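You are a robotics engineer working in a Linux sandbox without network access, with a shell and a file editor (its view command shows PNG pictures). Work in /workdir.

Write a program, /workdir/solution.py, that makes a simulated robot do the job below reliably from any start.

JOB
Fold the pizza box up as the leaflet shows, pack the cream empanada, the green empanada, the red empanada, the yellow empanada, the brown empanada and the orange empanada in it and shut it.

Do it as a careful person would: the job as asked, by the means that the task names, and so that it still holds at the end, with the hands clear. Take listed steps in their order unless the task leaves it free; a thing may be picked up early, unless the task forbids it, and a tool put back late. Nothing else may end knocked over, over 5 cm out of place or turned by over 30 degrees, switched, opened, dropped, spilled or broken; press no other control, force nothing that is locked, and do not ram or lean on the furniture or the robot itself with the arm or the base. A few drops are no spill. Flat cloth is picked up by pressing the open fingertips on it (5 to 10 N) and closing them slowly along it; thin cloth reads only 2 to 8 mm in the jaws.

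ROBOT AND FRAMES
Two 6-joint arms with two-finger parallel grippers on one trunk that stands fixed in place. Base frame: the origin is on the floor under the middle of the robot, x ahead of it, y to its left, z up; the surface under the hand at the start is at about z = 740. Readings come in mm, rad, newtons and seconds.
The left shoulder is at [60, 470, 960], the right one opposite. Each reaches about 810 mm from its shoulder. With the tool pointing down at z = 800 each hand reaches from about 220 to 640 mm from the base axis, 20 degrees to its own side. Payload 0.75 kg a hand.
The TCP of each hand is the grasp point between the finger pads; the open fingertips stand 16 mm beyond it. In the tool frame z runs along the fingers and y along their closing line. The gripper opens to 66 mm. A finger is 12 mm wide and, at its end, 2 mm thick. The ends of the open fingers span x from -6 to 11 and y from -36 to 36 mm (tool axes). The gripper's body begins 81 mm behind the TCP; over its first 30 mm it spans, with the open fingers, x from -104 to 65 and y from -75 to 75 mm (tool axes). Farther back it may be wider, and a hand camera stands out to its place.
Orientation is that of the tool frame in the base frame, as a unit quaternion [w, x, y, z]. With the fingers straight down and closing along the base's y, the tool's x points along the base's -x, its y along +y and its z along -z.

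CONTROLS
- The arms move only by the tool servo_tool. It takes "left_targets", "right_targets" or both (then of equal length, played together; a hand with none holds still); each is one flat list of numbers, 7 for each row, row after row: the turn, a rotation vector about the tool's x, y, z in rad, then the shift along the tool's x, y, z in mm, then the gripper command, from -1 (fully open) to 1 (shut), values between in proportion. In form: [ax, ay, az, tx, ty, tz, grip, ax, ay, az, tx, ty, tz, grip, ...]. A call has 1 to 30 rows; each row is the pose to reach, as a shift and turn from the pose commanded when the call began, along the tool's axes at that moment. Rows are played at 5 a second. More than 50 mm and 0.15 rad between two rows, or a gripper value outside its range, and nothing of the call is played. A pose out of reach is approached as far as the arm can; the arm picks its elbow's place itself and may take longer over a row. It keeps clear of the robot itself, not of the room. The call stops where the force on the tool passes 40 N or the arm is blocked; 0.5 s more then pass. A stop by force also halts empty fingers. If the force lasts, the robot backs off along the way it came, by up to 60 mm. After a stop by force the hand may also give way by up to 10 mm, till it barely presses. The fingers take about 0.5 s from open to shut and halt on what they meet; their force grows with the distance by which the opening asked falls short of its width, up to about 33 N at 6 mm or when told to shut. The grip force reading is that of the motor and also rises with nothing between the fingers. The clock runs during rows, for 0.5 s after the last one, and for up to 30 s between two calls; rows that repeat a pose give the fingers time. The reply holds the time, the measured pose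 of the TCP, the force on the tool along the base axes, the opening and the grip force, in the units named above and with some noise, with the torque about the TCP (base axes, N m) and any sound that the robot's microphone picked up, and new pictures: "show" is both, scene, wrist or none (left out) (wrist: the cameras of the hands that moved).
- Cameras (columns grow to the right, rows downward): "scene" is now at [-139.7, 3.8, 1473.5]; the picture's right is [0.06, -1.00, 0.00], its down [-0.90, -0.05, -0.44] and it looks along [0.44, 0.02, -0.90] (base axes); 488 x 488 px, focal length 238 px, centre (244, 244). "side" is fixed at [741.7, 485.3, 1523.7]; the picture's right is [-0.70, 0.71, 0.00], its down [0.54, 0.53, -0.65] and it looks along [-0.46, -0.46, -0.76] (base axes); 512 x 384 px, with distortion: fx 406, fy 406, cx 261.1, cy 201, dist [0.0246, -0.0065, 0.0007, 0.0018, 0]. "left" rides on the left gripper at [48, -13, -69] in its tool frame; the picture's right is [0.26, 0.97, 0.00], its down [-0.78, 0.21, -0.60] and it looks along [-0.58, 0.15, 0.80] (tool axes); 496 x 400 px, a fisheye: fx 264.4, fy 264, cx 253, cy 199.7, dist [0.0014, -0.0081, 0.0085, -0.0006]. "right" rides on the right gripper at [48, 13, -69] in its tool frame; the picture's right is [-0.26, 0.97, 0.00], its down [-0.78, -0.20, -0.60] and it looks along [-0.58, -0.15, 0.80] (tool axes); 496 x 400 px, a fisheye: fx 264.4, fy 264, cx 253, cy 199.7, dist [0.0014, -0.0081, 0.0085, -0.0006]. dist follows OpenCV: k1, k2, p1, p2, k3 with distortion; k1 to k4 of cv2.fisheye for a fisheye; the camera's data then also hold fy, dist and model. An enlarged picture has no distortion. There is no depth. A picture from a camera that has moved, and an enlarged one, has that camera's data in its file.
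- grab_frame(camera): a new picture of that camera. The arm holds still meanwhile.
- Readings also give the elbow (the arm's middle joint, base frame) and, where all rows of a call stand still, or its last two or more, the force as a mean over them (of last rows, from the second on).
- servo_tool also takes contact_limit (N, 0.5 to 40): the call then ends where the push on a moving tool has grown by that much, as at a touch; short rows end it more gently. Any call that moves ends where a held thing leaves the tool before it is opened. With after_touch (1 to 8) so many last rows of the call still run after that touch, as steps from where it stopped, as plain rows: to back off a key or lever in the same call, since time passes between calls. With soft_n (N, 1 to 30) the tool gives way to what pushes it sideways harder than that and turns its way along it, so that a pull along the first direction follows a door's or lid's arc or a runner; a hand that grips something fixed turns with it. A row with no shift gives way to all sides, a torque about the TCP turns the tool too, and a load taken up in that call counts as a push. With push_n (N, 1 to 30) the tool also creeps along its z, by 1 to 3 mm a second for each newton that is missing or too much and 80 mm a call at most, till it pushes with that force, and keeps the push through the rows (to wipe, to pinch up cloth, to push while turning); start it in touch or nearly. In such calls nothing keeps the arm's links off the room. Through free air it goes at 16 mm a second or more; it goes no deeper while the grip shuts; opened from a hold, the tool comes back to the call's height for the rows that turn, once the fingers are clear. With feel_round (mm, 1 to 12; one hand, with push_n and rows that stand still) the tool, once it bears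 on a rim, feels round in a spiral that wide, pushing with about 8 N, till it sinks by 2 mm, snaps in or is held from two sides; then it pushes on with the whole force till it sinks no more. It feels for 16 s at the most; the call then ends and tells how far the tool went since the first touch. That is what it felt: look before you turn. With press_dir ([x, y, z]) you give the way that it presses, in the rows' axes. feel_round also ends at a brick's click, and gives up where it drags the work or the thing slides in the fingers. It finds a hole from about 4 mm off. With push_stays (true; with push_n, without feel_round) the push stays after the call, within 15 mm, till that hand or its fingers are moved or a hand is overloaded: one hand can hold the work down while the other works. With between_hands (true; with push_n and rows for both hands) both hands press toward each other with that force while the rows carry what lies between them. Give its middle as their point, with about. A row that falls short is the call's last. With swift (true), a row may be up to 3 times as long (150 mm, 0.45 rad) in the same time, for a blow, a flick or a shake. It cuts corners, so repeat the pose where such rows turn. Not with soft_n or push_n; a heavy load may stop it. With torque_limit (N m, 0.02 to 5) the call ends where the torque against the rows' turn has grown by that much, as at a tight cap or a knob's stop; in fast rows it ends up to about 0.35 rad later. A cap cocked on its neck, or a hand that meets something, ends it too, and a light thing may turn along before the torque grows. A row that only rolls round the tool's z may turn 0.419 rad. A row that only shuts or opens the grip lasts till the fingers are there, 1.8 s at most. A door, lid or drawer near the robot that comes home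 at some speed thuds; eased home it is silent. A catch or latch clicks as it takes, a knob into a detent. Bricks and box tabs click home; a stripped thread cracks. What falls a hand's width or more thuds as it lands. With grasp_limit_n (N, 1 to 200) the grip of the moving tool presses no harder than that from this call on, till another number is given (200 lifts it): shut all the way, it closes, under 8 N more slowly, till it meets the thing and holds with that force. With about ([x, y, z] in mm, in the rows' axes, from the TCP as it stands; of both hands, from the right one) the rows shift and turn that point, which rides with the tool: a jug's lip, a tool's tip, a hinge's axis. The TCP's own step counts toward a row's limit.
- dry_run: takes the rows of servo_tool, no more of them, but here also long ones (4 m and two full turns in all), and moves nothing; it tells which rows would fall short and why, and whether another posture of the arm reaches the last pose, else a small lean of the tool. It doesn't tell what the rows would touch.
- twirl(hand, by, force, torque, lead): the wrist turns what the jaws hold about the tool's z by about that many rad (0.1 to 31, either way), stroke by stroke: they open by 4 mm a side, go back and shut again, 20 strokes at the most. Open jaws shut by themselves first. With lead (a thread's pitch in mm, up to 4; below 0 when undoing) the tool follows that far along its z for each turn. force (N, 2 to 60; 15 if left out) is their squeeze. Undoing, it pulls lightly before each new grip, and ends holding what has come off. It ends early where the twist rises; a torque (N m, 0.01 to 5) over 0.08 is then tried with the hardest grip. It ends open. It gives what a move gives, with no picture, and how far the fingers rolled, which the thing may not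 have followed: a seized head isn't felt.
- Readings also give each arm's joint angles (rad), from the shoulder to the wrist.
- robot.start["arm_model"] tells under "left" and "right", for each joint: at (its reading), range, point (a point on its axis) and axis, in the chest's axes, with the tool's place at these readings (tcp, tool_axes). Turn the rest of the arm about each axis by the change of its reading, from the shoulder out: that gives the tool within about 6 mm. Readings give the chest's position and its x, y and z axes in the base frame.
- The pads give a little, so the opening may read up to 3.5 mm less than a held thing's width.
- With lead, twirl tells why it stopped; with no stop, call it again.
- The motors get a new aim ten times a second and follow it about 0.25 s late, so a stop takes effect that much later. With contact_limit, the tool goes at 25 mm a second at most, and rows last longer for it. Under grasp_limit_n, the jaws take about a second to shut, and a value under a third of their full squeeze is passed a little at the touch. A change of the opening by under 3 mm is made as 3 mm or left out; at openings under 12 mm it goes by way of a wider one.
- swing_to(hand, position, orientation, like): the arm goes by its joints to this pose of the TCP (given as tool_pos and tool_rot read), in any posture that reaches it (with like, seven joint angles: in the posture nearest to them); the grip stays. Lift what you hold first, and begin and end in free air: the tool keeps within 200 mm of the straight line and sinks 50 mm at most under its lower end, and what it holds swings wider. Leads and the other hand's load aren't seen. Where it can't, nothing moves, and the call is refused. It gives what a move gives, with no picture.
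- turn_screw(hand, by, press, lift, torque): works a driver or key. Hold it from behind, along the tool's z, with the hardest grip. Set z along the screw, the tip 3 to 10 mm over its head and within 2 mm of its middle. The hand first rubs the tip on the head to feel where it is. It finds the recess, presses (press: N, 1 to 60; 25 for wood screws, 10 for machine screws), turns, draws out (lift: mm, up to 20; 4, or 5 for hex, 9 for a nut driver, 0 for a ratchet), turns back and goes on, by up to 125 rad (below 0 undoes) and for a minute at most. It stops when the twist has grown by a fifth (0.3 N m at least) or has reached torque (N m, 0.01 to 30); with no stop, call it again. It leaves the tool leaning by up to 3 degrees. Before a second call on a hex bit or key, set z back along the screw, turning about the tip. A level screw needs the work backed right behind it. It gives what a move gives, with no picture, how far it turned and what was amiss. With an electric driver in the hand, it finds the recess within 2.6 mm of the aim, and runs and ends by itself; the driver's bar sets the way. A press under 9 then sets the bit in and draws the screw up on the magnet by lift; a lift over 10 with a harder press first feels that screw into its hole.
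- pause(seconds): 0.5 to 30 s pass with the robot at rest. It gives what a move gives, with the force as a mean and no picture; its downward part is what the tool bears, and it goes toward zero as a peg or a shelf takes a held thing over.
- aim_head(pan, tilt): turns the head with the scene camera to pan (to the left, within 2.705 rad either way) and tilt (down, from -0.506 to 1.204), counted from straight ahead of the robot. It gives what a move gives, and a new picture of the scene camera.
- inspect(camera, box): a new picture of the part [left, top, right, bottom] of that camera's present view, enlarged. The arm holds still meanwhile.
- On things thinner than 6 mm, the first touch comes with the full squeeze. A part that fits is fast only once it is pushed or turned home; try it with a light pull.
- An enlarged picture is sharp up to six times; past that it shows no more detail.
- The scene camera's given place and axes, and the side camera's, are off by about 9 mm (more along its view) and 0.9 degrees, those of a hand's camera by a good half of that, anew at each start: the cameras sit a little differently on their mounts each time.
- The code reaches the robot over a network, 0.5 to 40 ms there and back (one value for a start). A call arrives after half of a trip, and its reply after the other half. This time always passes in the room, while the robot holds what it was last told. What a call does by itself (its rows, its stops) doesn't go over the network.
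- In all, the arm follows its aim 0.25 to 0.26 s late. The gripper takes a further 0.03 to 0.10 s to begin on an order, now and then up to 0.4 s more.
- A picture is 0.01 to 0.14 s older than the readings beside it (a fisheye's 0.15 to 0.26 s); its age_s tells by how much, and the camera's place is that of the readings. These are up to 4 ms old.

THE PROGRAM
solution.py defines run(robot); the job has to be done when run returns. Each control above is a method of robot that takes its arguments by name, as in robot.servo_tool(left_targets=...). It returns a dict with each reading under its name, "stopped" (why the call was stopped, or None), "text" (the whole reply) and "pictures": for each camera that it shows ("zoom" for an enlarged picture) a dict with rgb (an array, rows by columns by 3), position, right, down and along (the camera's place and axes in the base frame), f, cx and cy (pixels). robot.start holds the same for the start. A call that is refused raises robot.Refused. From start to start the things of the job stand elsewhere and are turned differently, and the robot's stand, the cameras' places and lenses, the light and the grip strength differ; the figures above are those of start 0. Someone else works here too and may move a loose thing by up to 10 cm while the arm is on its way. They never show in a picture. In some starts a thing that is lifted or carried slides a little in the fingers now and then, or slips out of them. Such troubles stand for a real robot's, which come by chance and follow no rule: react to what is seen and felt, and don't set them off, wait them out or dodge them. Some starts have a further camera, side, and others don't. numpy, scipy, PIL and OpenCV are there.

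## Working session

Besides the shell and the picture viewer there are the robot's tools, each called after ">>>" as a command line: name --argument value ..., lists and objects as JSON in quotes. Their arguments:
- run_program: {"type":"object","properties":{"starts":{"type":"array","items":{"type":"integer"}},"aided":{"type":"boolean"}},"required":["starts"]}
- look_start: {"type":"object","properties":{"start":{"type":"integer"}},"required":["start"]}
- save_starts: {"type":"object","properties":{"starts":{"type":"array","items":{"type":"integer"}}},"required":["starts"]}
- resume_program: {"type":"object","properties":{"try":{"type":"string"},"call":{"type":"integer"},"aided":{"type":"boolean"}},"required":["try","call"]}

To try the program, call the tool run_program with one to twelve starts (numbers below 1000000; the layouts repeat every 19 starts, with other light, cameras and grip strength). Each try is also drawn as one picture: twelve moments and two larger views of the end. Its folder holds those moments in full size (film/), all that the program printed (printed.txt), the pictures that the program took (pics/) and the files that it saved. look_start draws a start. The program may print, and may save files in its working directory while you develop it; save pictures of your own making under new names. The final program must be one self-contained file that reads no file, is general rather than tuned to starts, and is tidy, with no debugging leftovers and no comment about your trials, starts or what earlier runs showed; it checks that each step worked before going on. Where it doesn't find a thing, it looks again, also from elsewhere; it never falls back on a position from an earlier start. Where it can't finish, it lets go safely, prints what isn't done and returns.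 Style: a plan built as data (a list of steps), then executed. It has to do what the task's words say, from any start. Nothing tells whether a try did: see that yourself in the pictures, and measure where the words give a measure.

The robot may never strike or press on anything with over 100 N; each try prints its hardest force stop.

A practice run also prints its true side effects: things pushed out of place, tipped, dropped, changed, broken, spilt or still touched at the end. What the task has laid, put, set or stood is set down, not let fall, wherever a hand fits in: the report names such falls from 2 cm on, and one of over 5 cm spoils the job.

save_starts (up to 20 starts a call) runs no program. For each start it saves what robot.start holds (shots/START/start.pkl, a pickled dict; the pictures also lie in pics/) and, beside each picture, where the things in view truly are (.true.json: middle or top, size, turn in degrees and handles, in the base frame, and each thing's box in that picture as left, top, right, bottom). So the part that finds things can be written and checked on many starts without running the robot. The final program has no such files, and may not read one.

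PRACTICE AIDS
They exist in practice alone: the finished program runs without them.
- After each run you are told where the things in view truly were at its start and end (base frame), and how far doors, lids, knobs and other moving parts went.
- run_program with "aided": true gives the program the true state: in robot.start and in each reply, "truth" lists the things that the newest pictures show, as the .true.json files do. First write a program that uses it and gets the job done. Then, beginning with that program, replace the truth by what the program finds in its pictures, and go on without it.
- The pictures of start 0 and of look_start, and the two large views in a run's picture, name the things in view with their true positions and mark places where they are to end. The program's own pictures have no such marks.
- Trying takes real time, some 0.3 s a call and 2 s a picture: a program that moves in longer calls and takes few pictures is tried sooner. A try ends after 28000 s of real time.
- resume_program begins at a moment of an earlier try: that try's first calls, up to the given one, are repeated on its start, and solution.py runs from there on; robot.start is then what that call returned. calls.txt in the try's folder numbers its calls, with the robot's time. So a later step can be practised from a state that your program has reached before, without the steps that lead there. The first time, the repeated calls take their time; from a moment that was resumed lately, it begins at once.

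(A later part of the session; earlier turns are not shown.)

```bash
cd /workdir && ls src dev old && wc src/*.py && cat src/e_lock.py
```

```text
dev:
cal.py
core.py
e1.py
e10.py
e11.py
e12.py
e13.py
e2.py
e3.py
e4.py
e5.py
e6.py
e7.py
e8.py
e9.py
ed.py
fit.py
fitlib.py
fits.py
fits2.py
hooks.py
k.sh
kin.py
l.sh
lib0.py
m.py
maps.py
mk.sh
names.py
off.py
off2.py
p1.py
p2.py
p3.py
p4.py
p5.py
p6.py
p7.py
plansim.py
prim.py
s.py
s1.py
see.py
t.py
t1.py
t10.py
t11.py
t12.py
t13.py
t14.py
t15.py
t2.py
t3.py
t4.py
t5.py
t6.py
t7.py
t8.py
t9.py
top.py
u1.py
u2.py
u3.py
x1.py

old:
hooks1.py
src1
src2
src3
src4
src5

src:
a_arm.py
b_see.py
c_box.py
d_fold.py
e_lock.py
f_pack.py
g_plan.py
  306  1789 14522 src/a_arm.py
  274  2142 15976 src/b_see.py
  245  1692 13152 src/c_box.py
  298  1902 14995 src/d_fold.py
  361  1999 16742 src/e_lock.py
  124   890  6857 src/f_pack.py
   80   525  4152 src/g_plan.py
 1688 10939 86396 total


# ---------------------------------------------------------------- rolling the front wall over

def on_panel(angles, name, v, z=-CARD):
    """Where a point of a panel's middle line gets to: how far out from the front crease and how high."""
    R, t = panel_frames(angles)[name]
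    return (R @ vec(0, v, z) + t - FRONT)[1:]


class Helper:
    """The left hand at the front wall. Its places are counted outward and upward from the wall's crease."""

    def __init__(self, box):
        self.box, self.arm = box, box.rig.left
        self.site = box.site_for(self.arm).sub(FRONT)
        for self.lean in range(36, 60, 4):
            if self.arm.ease([self.pose(-14, z, 0) for z in (25, 70)])[0] > .15:
                break
        self.site = box.sight(self.arm, (-40, 160), rx(-self.lean - 8) @ DOWN, high=140).sub(FRONT)

    def pose(self, out, z, w, push=0, press=0, tipped=0, lean=0):
        Q, hinge, R = rx(tipped), BACK - FRONT, ry(-20) @ rx(-max(lean, self.lean + tipped / 2)) @ DOWN
        return self.site.pose(hinge + Q @ (vec(-45, out, z) - hinge), R, w, 1, Q @ vec(0, -push, -press))

    def poke(self, out, z, press=0):
        """Shut fingers near the box's middle line."""
        return self.site.pose((-10, out, z), rx(-max(self.lean + 4, 45)) @ DOWN, 0, force=(0, 0, -press))

    def tip(self):
        return self.site.local(self.arm.now().tip(1))

    def lift_wall(self):
        """Slides the lower fingertip up to the fold under the inner wall and carries that fold up."""
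        def at_fold(angle, radius, push=0, lift=0):
            Q, R = rx(angle), rx(-min(self.lean, 42 + angle / 3)) @ DOWN
            return self.site.pose(Q @ (0, radius, -CARD), R, OPEN, 1, Q @ (0, -push, lift))
        self.arm.go(at_fold(0, 90).moved(Z * 110), at_fold(0, 115).moved(Z * 45), at_fold(0, 80).moved(Z * 9), free=True)
        self.arm.go(at_fold(0, 72), at_fold(0, 54, 12), step=5)
        self.arm.go(*(at_fold(angle, 54, 14, lift) for angle, lift in ((3, 4), (10, 7), (20, 7), (32, 5))), step=4)
        self.arm.go(*(at_fold(angle, 54, push, 3) for angle, push in ((45, 10), (60, 7), (78, 5))), step=6)
        self.arm.go(at_fold(65, 62), at_fold(50, 70), at_fold(40, 110), step=10, free=True)

    def stand_wall(self, out, push):
        self.arm.go(self.pose(85, 70, OPEN), self.pose(72, 14, OPEN), free=True)
        self.arm.go(self.pose(42, 16, OPEN), self.pose(out, 30, OPEN, push), step=5)

    def turn_down(self):
        """The upper fingertip leads the inner wall down while the lower one stays behind the front wall."""
        _, along, down = self.pose(0, 0, 0).R[:, 1] @ self.site.tilt @ self.site.axes

        def leading(inner):
            for v in range(195, 175, -1):
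                out, z = on_panel({'front': 90, 'top': 4, 'inner': inner}, 'inner', v)
                w = (4 - out) / along
                if z + w * down > 6:
                    break
            return self.pose(4, z + 2 + w * down, w, max(110 - inner, 0) / 10, (inner - 60) / 12)
        self.stand_wall(4, 6)
        self.arm.go(*map(leading, range(60, 101, 10)), step=4, jaw_step=4)
        self.arm.go(*map(leading, range(110, 141, 10)), step=4, jaw_step=4)

    def over_ridge(self):
        self.arm.go(self.pose(6, 16, OPEN), self.pose(30, 40, OPEN), self.pose(30, 80, 40), self.pose(-15, 62, 0, lean=46), free=True)
        self.arm.go(self.pose(-15, 46, 0, 1, 6, lean=46), step=5)

    def press_ridge(self, force):
        return self.arm.bear(self.pose(-15, min(self.tip()[2], 52), 0, force / 8, force, lean=46))

    def back_up(self):
        self.arm.go(self.poke(40, 90), self.poke(30, 30), self.poke(3, 30), free=True)

    def leave(self):
        now = self.arm.now()
        self.arm.go(*(Pose(now.p + self.site.axes @ by, now.R, now.w) for by in ((0, 4, 6), (0, 50, 35), (-20, 110, 120))), free=True)


class Anchor:
    """The right hand's fingertips hold the blank down, the hand leaning away from the front wall."""

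    def __init__(self, box, at):
        self.arm, self.at = box.rig.right, at
        self.site = box.sight(self.arm, at, DOWN)

    def pose(self, z, press=0):
        return self.site.pose((*self.at, z), rx(27) @ DOWN, 6, -1, (0, 0, -press))

    def press(self):
        self.arm.go(self.pose(80), self.pose(20), free=True)
        self.arm.bear(self.arm.touch(self.pose(8, 29)))

    def lift(self):
        self.arm.go(self.pose(0), self.pose(12), step=3)
        self.arm.go(self.pose(100), free=True)


class Roll:
    """The right hand rolls the front wall over the ears and squeezes it till its tabs click into the floor."""

    def __init__(self, box):
        self.rig, self.arm = box.rig, box.rig.right
        self.site = box.sight(self.arm, (60, -20), DOWN, high=130).sub(FRONT)

    def pose(self, out, z, w, press=0, pull=0, lean=0, jaw=None):
        return self.site.pose((62, out, z), rx(lean) @ DOWN, w, -1, (0, pull, -press), jaw=jaw)

    def tip(self):
        return self.site.local(self.arm.now().tip(-1))

    def straddle(self):
        self.arm.go(self.pose(-42, 84, 58), self.pose(-42, 25, 58), step=15, free=True)

    def pinch(self):
        self.arm.go(*(self.pose(3 - max(jaw, 9), 17, max(jaw, 9), jaw=jaw) for jaw in (42, 32, 22, 12, 0)), rows=3)
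        self.rig.call('pause', seconds=1.5)

    def seat(self):
        """Rolls the pinch inward, which draws the inner wall down."""
        _, out, z = self.tip()
        self.arm.go(*(self.pose(out, z - lean / 3, 9, lean=lean, jaw=0) for lean in (6, 12, 3)), rows=3)

    def ease(self, w):
        _, out, z = self.site.local(self.arm.now().tip())
        self.arm.go(self.pose(out - w / 2 - 1, z, w), rows=4)

    def let_go(self):
        self.ease(16)
        self.ease(34)
        self.arm.go(self.pose(self.tip()[1], 70, 34), self.pose(-70, 130, OPEN), free=True)


def raise_front(box):
    if box.angles['front'] < 26:
        anchor = Anchor(box, (0, 10))
        anchor.press()
        helper = Helper(box)
        box.doubts.update({'front': (0, 70), 'inner': (30, 100), 'far front ear': (50, 100), 'near front ear': (50, 100)})
        helper.lift_wall()
        helper.leave()
        anchor.lift()
        box.sight(box.rig.right, (0, 60), DOWN)
    if box.angles['front'] < 26:
        raise Stuck('the front wall does not stay up')


def roll_over(box):
    rig = box.rig
    if box.angles['front'] < 80:
        rig.clicks, anchor = 0, Anchor(box, (-30, 0))
        anchor.press()
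        helper = Helper(box)
        box.doubts.update({'front': (20, 70), 'inner': (30, 100), 'far front ear': (50, 100), 'near front ear': (50, 100)})
        helper.turn_down()
        anchor.lift()
        box.angles.update({'front': 90, 'top': 5, 'inner': 130, 'far front ear': 90, 'near front ear': 90})
        box.doubts = {'front': (40, 96), 'inner': (60, 150)}
    else:
        helper = Helper(box)
    roll = Roll(box)
    box.doubts.update(front=(40, 96), top=(0, 90), inner=(50, 120))
    roll.straddle()
    roll.pinch()
    helper.over_ridge()
    for move in (lambda: helper.press_ridge(36), lambda: roll.ease(14), roll.pinch, roll.seat) * 2 + (lambda: helper.press_ridge(36),):
        if rig.clicks < 2:
            move()
    roll.let_go()
    helper.leave()
    box.angles.update({name: 90 for name in PANELS if name in ('top', 'inner') or 'front' in name or 'side' in name})
    box.doubts = {'front': (40, 92)}
    box.sight(rig.right, (0, 0), DOWN)
    if box.angles['front'] < 80 or not rig.clicks:
        box.doubts.update({'far side': (70, 90), 'near side': (70, 90), 'front': (40, 92), 'top': (30, 90), 'inner': (50, 120)})
        raise Stuck('the front wall has not locked')
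    rig.left.park()


# ---------------------------------------------------------------- the back wall and the lid

def tip_tray(box):
    """Starts the back crease: the right hand holds the back wall down, the left swings the tray up and back."""
    anchor = Anchor(box, (0, -140))
    anchor.press()
    helper = Helper(box)
    box.doubts.update(back=(0, 40))
    helper.stand_wall(2, 8)
    tipped = [helper.pose(0, 32, OPEN, 10, tipped=angle) for angle in range(0, 60, 6)]
    while len(tipped) > 6 and helper.arm.ease(tipped)[0] < .08:
        tipped.pop()
    helper.arm.go(*tipped[1:], *tipped[:3:-1], helper.pose(0, 32, OPEN, 3, tipped=20), step=10)
    anchor.lift()
    helper.arm.go(*(helper.pose(0, 32, OPEN, tipped=angle) for angle in (14, 7, 0)), helper.pose(40, 35, OPEN), step=6, free=True)
    helper.leave()
    box.sight(box.rig.right, (0, -200), DOWN)
    if box.angles['back'] < 10:
        raise Stuck('the back crease has not given')


class Pinch:
    """The right hand takes a wing or the flap of the raised lid by its faces."""

    def __init__(self, box, name):
        self.box, self.arm, self.name, side = box, box.rig.right, name, np.sign(PANELS[name][1][0])
        self.edge, self.depth = (vec(137 * side, -310, -CARD / 2), -24 * side * X) if side else (vec(0, -398, -CARD / 2), 26 * Y)
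        self.site, choices = box.site_for(self.arm), []
        for skew, flip in itertools.product((30, 22, 38), (0, 180 * side)):
            self.attitude = rz(skew * side) @ rx(90) @ DOWN @ rz(flip)
            poses = [self.pose(0, 60, 55), *(self.pose(angle, CARD) for angle in range(40, 121, 20))]
            ease, posture = self.arm.ease(poses)
            blocked = not all(pose.clears_platform() for pose in poses)
            choices.append((min(ease, .25) - abs(skew - 30) / 200 + .1 * poses[3].R[2, 0] - .3 * blocked, self.attitude, posture))
        ease, self.attitude, self.posture = max(choices, key=first)
        self.ease = ease  # DEV
        if ease < -.4:
            raise Stuck(f'the {name} is out of reach')

    def sight(self):
        self.box.doubt('back', 6, 6)
        upright = self.pose(80, OPEN)
        R = turn(np.cross(upright.R[:, 2], -Z), np.degrees(np.arccos(-upright.R[2, 2])) / 2) @ upright.R
        self.site = self.box.sight(self.arm, (self.edge[0], -340), R, self.posture, 200)
        return self.box.angles[self.name]

    def pose(self, angle, w, off=0, back=None):
        """Over a low flap the hand is kept steeper than the card, so that it clears the table."""
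        angles = {**self.box.angles, 'back': back or self.box.angles['back']}
        (R, t), (Q, _) = (panel_frames({**angles, self.name: fold})[self.name] for fold in (angle, max(angle, 38)))
        at = R @ self.edge + t + Q @ (self.depth - off * self.attitude[:, 2] + Z * max(38 - angle, 0) / 3)
        return self.site.pose(at, Q @ self.attitude, w, jaw=0 if w == CARD else w)

    def take(self):
        angle = self.box.angles[self.name]
        w = 60 if angle < 30 else 38
        self.arm.go(self.pose(angle, w, 55).moved(Z * 50), self.pose(angle, w, 55), free=True)
        self.arm.go(self.pose(angle, w), step=14, free=True)
        self.arm.go(*[self.pose(max(angle, 38), CARD)] * 2, rows=4)
        if self.arm.now().w < .8:
            raise Stuck(f'the fingers have missed the {self.name}')

    def let_go(self, angle, back=None):
        self.arm.go(self.pose(angle, 26, 0, back), self.pose(angle, 26, 70, back), rows=3, free=True)

    def bend(self, end):
        self.take()
        self.log = 'w%.1f g%.0f' % (self.arm.now().w, self.arm.grip())  # DEV
        self.arm.go(*(self.pose(angle, CARD) for angle in np.linspace(max(self.box.angles[self.name], 38), end, 9)))
        self.log += ' to %.0f w%.1f g%.0f F%s' % (end, self.arm.now().w, self.arm.grip(), np.round(self.arm.force()))  # DEV
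        self.arm.go(*(self.pose(angle, CARD) for angle in np.linspace(end, end / 2, 5)), turn_step=8)
        self.let_go(end / 2)

    def swing_lid(self):
        """Swings the lid up about the back crease and lays it down again."""
        angle = max(self.box.angles[self.name], 38)
        self.take()
        for backs, step in ((np.linspace(self.box.angles['back'], 80, 9), 14), (np.linspace(70, 26, 5), 20)):
            self.arm.go(*(self.pose(min(angle, 120 - back), CARD, 0, back) for back in backs), step=step)
        self.let_go(angle, 26)


def bend(box, name, wanted, end):
    pinch = Pinch(box, name)
    angle = pinch.sight()
    for more in (0, 10, 20):
        if angle > wanted:
            return
        box.doubts[name] = (0, 90)
        pinch.bend(end + more)
        angle = pinch.sight()
        log(name, pinch.log, '=> %.0f' % angle, brief())  # DEV
    if angle <= wanted:
        raise Stuck(f'the {name} does not stay bent')


class Lid:
    """The right hand at the lid."""

    # back wall, lid, how far along the lid the fingertip bears, the hand's lean
    RISE = ((30, 0, 175, 62), (55, 0, 165, 62))

    def __init__(self, box, at, lean):
        self.box, self.arm = box, box.rig.right
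        self.site = box.sight(self.arm, at, rx(lean) @ DOWN, high=max(170, box.rig.overhead - TABLE - 40))

    def pose(self, back, lid, along, lean, w=0, off=0):
        out, z = on_panel({'back': back, 'lid': lid}, 'lid', -155 - along, -CARD - off)
        return self.site.pose(FRONT + (0, out, max(z, 6)), rx(lean) @ DOWN, w, 1)

    def get_under(self):
        beside = self.pose(16, 0, 290, 55, off=30)
        self.arm.go(Pose((*beside.p[:2], self.arm.goal.p[2]), beside.R, 0), beside, self.pose(16, 0, 178, 60, off=34),
                    turn_step=7, free=True)

    def stand(self):
        """Pushes the back wall upright and the lid on over it, and lets them come back as far as they will."""
        self.arm.go(*(self.pose(*to) for to in (*self.RISE, (90, 0, 150, 58), (90, 20, 150, 55), (90, 38, 150, 50))), step=14)
        self.arm.go(*(self.pose(*to) for to in ((80, 20, 150, 58), (55, 10, 165, 62), (28, 0, 175, 62))), step=14)
        beside = self.pose(28, 0, 290, 55)
        self.arm.go(beside, beside.moved(Z * 130), free=True)


def raise_back(box):
    helper, lid = Helper(box), Lid(box, (0, -330), 25)
    helper.back_up()
    box.doubts.update(back=(0, 70), lid=(-4, 50))
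    if box.angles['back'] < 24:
        Pinch(box, 'flap').swing_lid()
    lid.get_under()
    lid.stand()
    helper.leave()
    box.search()
    box.doubts = {}
    if box.angles['back'] + box.angles['lid'] < 26:
        raise Stuck('the back wall does not stay up')


def shut(box):
    """The right hand brings the lid down and holds it by its rear edge; the left one tucks the flap in and presses it home."""
    left, right = box.rig.arms
    helper, lid = Helper(box), Lid(box, (0, -60), 20)

    def gap():
        box.doubts = {'back': (76, 92), 'lid': (40, 100), 'flap': (36, 100)}
        sketch = box.track(vec(0, 0, 40), 200)
        if not sketch:
            raise Stuck('the box is not where it was')
        box.measure(sketch, keep_doubts=True)
        return 180 - box.angles['back'] - box.angles['lid']

    def at_flap(opening, flap, along=27):
        return on_panel({'back': back, 'lid': 180 - back - opening, 'flap': flap}, 'flap', -358 - along)
    helper.back_up()
    try:
        lid.get_under()
        right.go(*(lid.pose(*to) for to in (*lid.RISE, (70, 20, 150, 58), (85, 30, 125, 50, 15), (90, 45, 85, 35, 45))), step=14)
        right.go(*(lid.pose(*to) for to in ((90, 45, 50, 28, OPEN), (90, 60, 44, 30, OPEN), (90, 63, 48, 34, 58))), step=5)
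        hold, opening = right.goal, gap()
        for _ in range(4):
            if not 17 < opening < 21.5:
                hold = hold.moved(-Z * np.clip(.75 * (opening - 19), -6, 8))
                right.go(hold, rows=3)
                opening = gap()
        back, flap, helper.site = box.angles['back'], box.angles['flap'], box.site_for(left).sub(FRONT)
        ahead = at_flap(opening, flap) + (25, 5)
        left.go(helper.poke(60, 35), helper.poke(60, ahead[1]), helper.poke(*ahead), free=True)
        left.go(*(helper.poke(*at_flap(*to)) for to in ((opening, flap), (opening, 80), (opening - 1, 112))), step=4)
        for lower, along in ((15, 27), (11, 24), (7, 14)):
            right.go(hold.moved(-Z * .8 * (opening - lower)), rows=2)
            left.go(helper.poke(*at_flap(lower, 112, along)), step=4)
        left.go(helper.poke(*helper.tip()[1:] + (25, 6)), step=3)
        right.go(hold.moved(-Z * (opening + 1)), step=2)
        left.go(helper.poke(20, 110), helper.poke(-30, 100), free=True)
        left.go(helper.poke(-30, 51), helper.poke(-30, 51, 10), step=5)
        left.go(helper.poke(-30, 60), step=3)
        right.go(*(hold.moved(lid.site.axes @ by) for by in ((0, -8, -10), (0, -20, 30))), step=3)
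        right.go(hold.moved(lid.site.axes @ (0, -120, 130)), free=True)
        helper.leave()
        opening = gap()
    finally:
        box.doubts = {'back': (20, 92), 'lid': (0, 100), 'flap': (36, 100)}
    if opening > 3:
        raise Stuck('the lid does not stay shut')
```

```bash
cd /workdir && cat src/a_arm.py
```

```text
import collections
import contextlib
import functools
import itertools
import re

import cv2
import numpy as np
from scipy.ndimage import distance_transform_edt, map_coordinates
from scipy.spatial.transform import Rotation

# ---------------------------------------------------------------- geometry (mm, degrees)

X, Y, Z = np.eye(3)
DOWN = np.diag([-1., 1., -1.])
TIP = np.array([5.4, 0, 16])
OPEN = 66
TABLE = 740
CARD = 3


class Stuck(Exception):
    """A step that could not be done."""


def vec(*v): return np.array(v, float)
def norm(v, axis=-1): return np.linalg.norm(v, axis=axis)
def unit(v): return np.asarray(v, float) / norm(v)
def sind(d): return np.sin(np.radians(d))
def cosd(d): return np.cos(np.radians(d))
def bearing(v): return np.degrees(np.arctan2(v[1], v[0]))
def wrap(d): return (d + 180) % 360 - 180
def expr(v): return Rotation.from_rotvec(np.asarray(v, float)).as_matrix()
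def logr(R): return Rotation.from_matrix(R).as_rotvec()
def turn(axis, d): return expr(unit(axis) * np.radians(d))
def rx(d): return turn(X, d)
def ry(d): return turn(Y, d)
def rz(d): return turn(Z, d)
def floats(v): return [float(x) for x in v]
def first(items): return items[0]
def last(items): return items[-1]


class Pose:
    """Place and turn of the TCP, the opening, the opening to ask for, and the wrench the hand is to exert."""

    def __init__(self, p, R, w, load=np.zeros(6), jaw=None):
        self.p, self.R, self.w, self.load = np.array(p, float), R, w, load
        self.jaw = w if jaw is None else jaw

    def tip(self, finger=0):
        return self.p + self.R @ (TIP + Y * finger * self.w / 2)

    def clears_platform(self):
        x, _, z = (self.p + BODY @ self.R.T).T
        return ((x > PLATFORM_X) | (z > PLATFORM_Z)).all()

    def moved(self, shift):
        return Pose(self.p + shift, self.R, self.w, self.load, self.jaw)

    def blend(self, other, t):
        def mix(a, b): return a + (b - a) * t
        return Pose(mix(self.p, other.p), self.R @ expr(logr(self.R.T @ other.R) * t), mix(self.w, other.w),
                    mix(self.load, other.load), mix(self.jaw, other.jaw))


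class Site:
    """A level frame in which a hand's poses are given; tilt makes up for the error in that hand's reading."""

    def __init__(self, origin=np.zeros(3), axes=np.eye(3), tilt=np.eye(3)):
        self.origin, self.axes, self.tilt = origin, axes, tilt

    def sub(self, at, way=0):
        return Site(self.world(at), self.axes @ rz(way), self.tilt)

    def world(self, at):
        return self.origin + self.axes @ np.asarray(at, float)

    def local(self, point):
        return (point - self.origin) @ self.axes

    def pose(self, at, R, w, finger=0, force=(0, 0, 0), moment=(0, 0, 0), jaw=None):
        """The pose that has one fingertip (or, for finger 0, the middle between the tips) at a place."""
        R = self.tilt @ self.axes @ R
        lever, force = R @ (TIP + Y * finger * w / 2), self.axes @ force
        load = np.r_[force, np.cross(lever / 1000, force) + self.axes @ moment]
        return Pose(self.world(at) - lever, R, w, load, jaw)


ROOM = Site()

# ---------------------------------------------------------------- arms

JOINTS = [0, 1, 3, 4, 5, 6]
SPRING = vec(68, 330, 190, 70, 80, 25)              # N m per rad
STICK = vec(3.7, 11.3, 9.5, 5, 3, 8) / 1000         # rad that a joint lags by its friction
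SAG = vec(0, 36, 20, 50, 45, 0) / 1000              # rad per metre of lever under the hand's weight

BODY = np.array([(x, y, z) for z in (-81, -111) for x, y in ((-104, 0), (65, 0), (0, 75), (0, -75))])
PLATFORM_X, PLATFORM_Z = 185, 865
PARK = {'left': vec(330, 400, 1030), 'right': vec(300, -620, 1050)}


class Arm:
    """One arm. Its orders lead the wanted poses by what the soft joints will give."""

    def __init__(self, rig, name):
        self.rig, self.name = rig, name
        model, chest = rig.arm_model[name], np.array(rig.last['chest position'])
        self.axes = [unit(model['axis'][j]) for j in JOINTS]
        self.points = [chest + model['point'][j] for j in JOINTS]
        self.rest, self.limits = np.array(model['at'])[JOINTS], np.array(model['range'])[JOINTS]
        self.tcp, self.frame = chest + model['tcp'], Rotation.from_matrix(np.array(model['tool_axes']).T).as_matrix()
        self.length, self.hand = norm(np.diff(np.array(self.points)[[1, 2, 4]], axis=0)).sum(), norm(self.tcp - self.points[4])
        self.lag, self.lead, self.stick = np.zeros(6), np.zeros(6), 1
        self.mount, self.mount_merit = np.zeros(3), -1
        self.error, self.errors = np.zeros(6), []
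        self.goal = self.now()
        self.sync()

    def read(self, key): return self.rig.last[f'{self.name}_{key}']
    def joints(self): return np.array(self.read('joint angles'))[JOINTS]
    def force(self): return np.array(self.read('wrist_force'))
    def grip(self): return self.read('finger_force')

    def now(self):
        w, x, y, z = self.read('tool_rot')
        return Pose(self.read('tool_pos'), Rotation.from_quat([x, y, z, w]).as_matrix(), self.read('width'))

    def view(self):
        self.rig.call('pause', seconds=.6)
        picture = self.rig.call('grab_frame', camera=self.name)['pictures'][self.name]
        if self.mount_merit < .42 and self.now().w > OPEN - 3:
            self.mount, self.mount_merit = max((self.mount, self.mount_merit), mount_error(View(picture), self.now()), key=last)
        return View(picture, self.now().R @ self.mount)

    def note_error(self, error):
        self.error = error
        self.errors.append((self.goal, error))

    def likely_error(self):
        """The shift and turn by which this hand's reading was off in poses like the present one."""
        weights = [.02 + np.exp(-2 * norm(logr(pose.R.T @ self.goal.R)) ** 2 - (norm(pose.p - self.goal.p) / 200) ** 2)
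                   for pose, _ in self.errors]
        return np.average([error for _, error in self.errors], 0, weights) if weights else self.error

    def sync(self):
        now = self.now()
        self.order = Pose(now.p + self.lead[:3] * 1000, expr(self.lead[3:]) @ now.R, now.w, jaw=self.goal.jaw)

    def forward(self, q):
        R, t, joints = np.eye(3), np.zeros(3), []
        for axis, point, angle in zip(self.axes, self.points, q - self.rest):
            a, p = R @ axis, R @ point + t
            Q = expr(a * angle)
            R, t = Q @ R, Q @ (t - p) + p
            joints.append((a, p))
        tcp, (axes, points) = R @ self.tcp + t, np.moveaxis(joints, 1, 0)
        return tcp, R @ self.frame, np.c_[np.cross(axes, tcp - points) / 1000, axes].T

    def solve(self, pose, q):
        for _ in range(25):
            p, R, J = self.forward(q)
            error = np.r_[(pose.p - p) / 1000, logr(pose.R @ R.T)]
            if np.abs(error).max() < 5e-5:
                break
            step = J.T @ np.linalg.solve(J @ J.T + 1e-6 * np.eye(6), error)
            q = q + step * min(1, .4 / np.abs(step).max())
        return q, J, np.abs(error).max() < 1e-3

    def ease(self, poses):
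        """How far (rad) the joints stay from their ends along these poses, and the posture for the first."""
        if max(norm(pose.p - self.hand * pose.R[:, 2] - self.points[1]) for pose in poses) > self.length:
            return -9, None
        q = vec(np.radians(bearing(poses[0].p - self.points[0])), .3, 1.4, 0, 1.4, 0)
        q[5] = np.radians(bearing(self.forward(q)[1].T @ poses[0].R[:, 0]))
        path = []
        for pose in poses:
            q, _, reached = self.solve(pose, q)
            if not reached:
                return -9, None
            path.append(q)
        path = np.array(path)
        path[:, 5] -= 2 * np.pi * np.round((path[:, 5].max() + path[:, 5].min()) / 4 / np.pi)
        return min((path - self.limits[:, 0]).min(), (self.limits[:, 1] - path).min(), np.abs(path[:, 4]).min()), path[0]

    def travel(self, pose, posture=None):
        """Goes to a pose in free air, over all that stands on the table and with the wrist wound as in this posture."""
        posture, here = self.ease([pose])[1] if posture is None else posture, self.goal
        if posture is None:
            raise Stuck(f'the {self.name} hand does not reach that far')
        if np.abs(posture - self.joints())[[3, 5]].max() > 1.2 or norm(pose.p - here.p) > 130:
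            start, end = (Pose((*at.p[:2], max(at.p[2], self.rig.overhead)), at.R, OPEN) for at in (here, pose))
            if start.p[2] > here.p[2] + 10:
                self.go(start, step=45, free=True)
            x, y, z, w = Rotation.from_matrix(end.R).as_quat()
            self.rig.call('swing_to', hand=self.name, position=floats(end.p), orientation=floats((w, x, y, z)),
                          like=floats(np.insert(posture, 2, 0)))
            self.order = self.goal = Pose(end.p, end.R, self.goal.w, jaw=self.goal.jaw)
            self.lag, self.stick = np.zeros(6), 1
        self.go(pose, step=40, free=True, grasp_limit_n=200)

    def park(self):
        if norm(self.goal.p - PARK[self.name]) > 30:
            self.travel(Pose(PARK[self.name], DOWN, OPEN))

    def withdraw(self):
        """Lets go and backs out along the fingers from wherever the hand is."""
        now, self.stick = self.now(), 1
        if now.p[2] < self.rig.overhead - 10:
            w = min(now.w + 14, OPEN)
            self.go(Pose(now.p, now.R, w), Pose(now.p - 80 * now.R[:, 2], now.R, w), step=12, rows=3, free=True)

    def follow(self, poses):
        """The Jacobian, the joints' lag and their longest step at each of these poses."""
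        (q, J, _), lag = self.solve(self.goal, self.joints()), self.lag
        states = [(J, lag, 0)]
        for pose in poses:
            after, J, _ = self.solve(pose, q)
            lag, stride, q = np.clip(lag + (after - q) / .002, -1, 1), np.abs(after - q).max(), after
            states.append((J, lag, stride))
        return states

    def rub(self, *poses):
        """The force that the joints' friction adds to the reading: now, or after these poses."""
        J, lag, _ = self.follow(poses)[-1]
        return -np.linalg.solve(J.T, SPRING * STICK * self.stick * lag)[:3]

    def go(self, *way, step=30., turn_step=5., rows=1, jaw_step=25., free=False, slips=3, **options):
        """Moves through the poses and returns why it stopped, if it did.

        free says that the hand ends in free air, slips how often it goes on after the card has left the fingers."""
        poses = []
        for a, b in zip((self.goal, *way), way):
            n = int(np.ceil(max(rows, norm(b.p - a.p) / step, np.degrees(norm(logr(a.R.T @ b.R))) / turn_step,
                                abs(b.jaw - a.jaw) / jaw_step, norm(b.load - a.load) / 10)))
            poses += [a.blend(b, (i + 1) / n) for i in range(n)]
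        orders, before = [], self.order
        for pose, (J, self.lag, stride) in zip(poses, self.follow(poses)[1:]):
            self.lead = J @ (STICK * self.stick * self.lag + SAG * J[2] + J.T @ pose.load / SPRING)
            order = Pose(pose.p + self.lead[:3] * 1000, expr(self.lead[3:]) @ pose.R, pose.w, jaw=pose.jaw)
            n = 1 + int(max(norm(order.p - before.p) / 48, norm(logr(before.R.T @ order.R)) / .145,
                            min(stride / .12, 4) * pose.load.any()))
            orders += [(before.blend(order, (i + 1) / n), pose) for i in range(n)]
            before = order
        while orders:
            part, base = orders[:30], self.order
            flat = [v for o, _ in part for v in (*logr(base.R.T @ o.R), *(o.p - base.p) @ base.R, np.clip(1 - o.jaw / 33, -1, 1))]
            reply = self.rig.call('servo_tool', **{self.name + '_targets': floats(flat)}, **options)
            row = re.search(r'stopped in row (\d+)', reply['text'])
            played = int(row[1]) if row else len(part)
            (self.order, self.goal), orders = part[played - 1], orders[played:]
            if 'commanded pose is now the measured' in reply['text'] or 'out of reach' in reply['text']:
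                now = self.now()
                self.lead, self.goal = np.zeros(6), Pose(now.p, now.R, now.w, jaw=self.goal.jaw)
                self.sync()
            if slips and 'held thing' in reply['text']:
                return self.go(*(pose for _, pose in orders or part[-1:]), jaw_step=jaw_step, free=free, slips=slips - 1, **options)
            if reply['stopped'] or 'out of reach' in reply['text']:
                return reply['stopped'] or 'out of reach'
        if free:
            self.sync()
        return None

    def settle(self, site, finger, pose=None):
        """Shifts the site so that the place where this fingertip has come to rest is the place that the pose meant."""
        pose = pose or self.goal
        shift = self.now().tip(finger) - pose.tip(finger)
        site.origin, self.goal = site.origin + shift, pose.moved(shift)

    def touch(self, pose, depth=30):
        """Lowers the hand from this pose till it no longer follows; returns the pose at the height where it rests."""
        light = Pose(pose.p, pose.R, pose.w, jaw=pose.jaw)
        self.go(light)
        for down in range(5, depth + 6, 5):
            before = self.now().p[2]
            if self.go(light.moved(-Z * down), rows=2) or (before - self.now().p[2] < 2 and self.force()[2] > 5):
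                return pose.moved(Z * (self.now().p[2] - pose.p[2]))
        raise Stuck('the fingers met nothing')

    def bear(self, pose, rounds=5):
        """Goes to a loaded pose and corrects the load till the reading shows its downward force."""
        wanted, scale = -pose.load[2], .85
        for _ in range(rounds):
            if self.go(Pose(pose.p, pose.R, pose.w, pose.load * scale, pose.jaw), rows=2, slips=0):
                return False
            missing = min(wanted - self.force()[2], 37 - norm(self.force()))
            if missing < 2.5:
                return True
            scale += min(missing, 12) / wanted
        return False


class Rig:
    def __init__(self, robot):
        self.robot, self.last, self.arm_model = robot, robot.start, robot.start['arm_model']
        self.arms = self.left, self.right = Arm(self, 'left'), Arm(self, 'right')
        self.clicks, self.overhead = 0, TABLE + 150

    def call(self, tool, **arguments):
        reply = getattr(self.robot, tool)(**arguments)
        if 'right_tool_pos' in reply:
            self.last = reply
        self.clicks += sum(line.count('click') for line in reply['text'].splitlines() if line.startswith('heard'))
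        return reply
```

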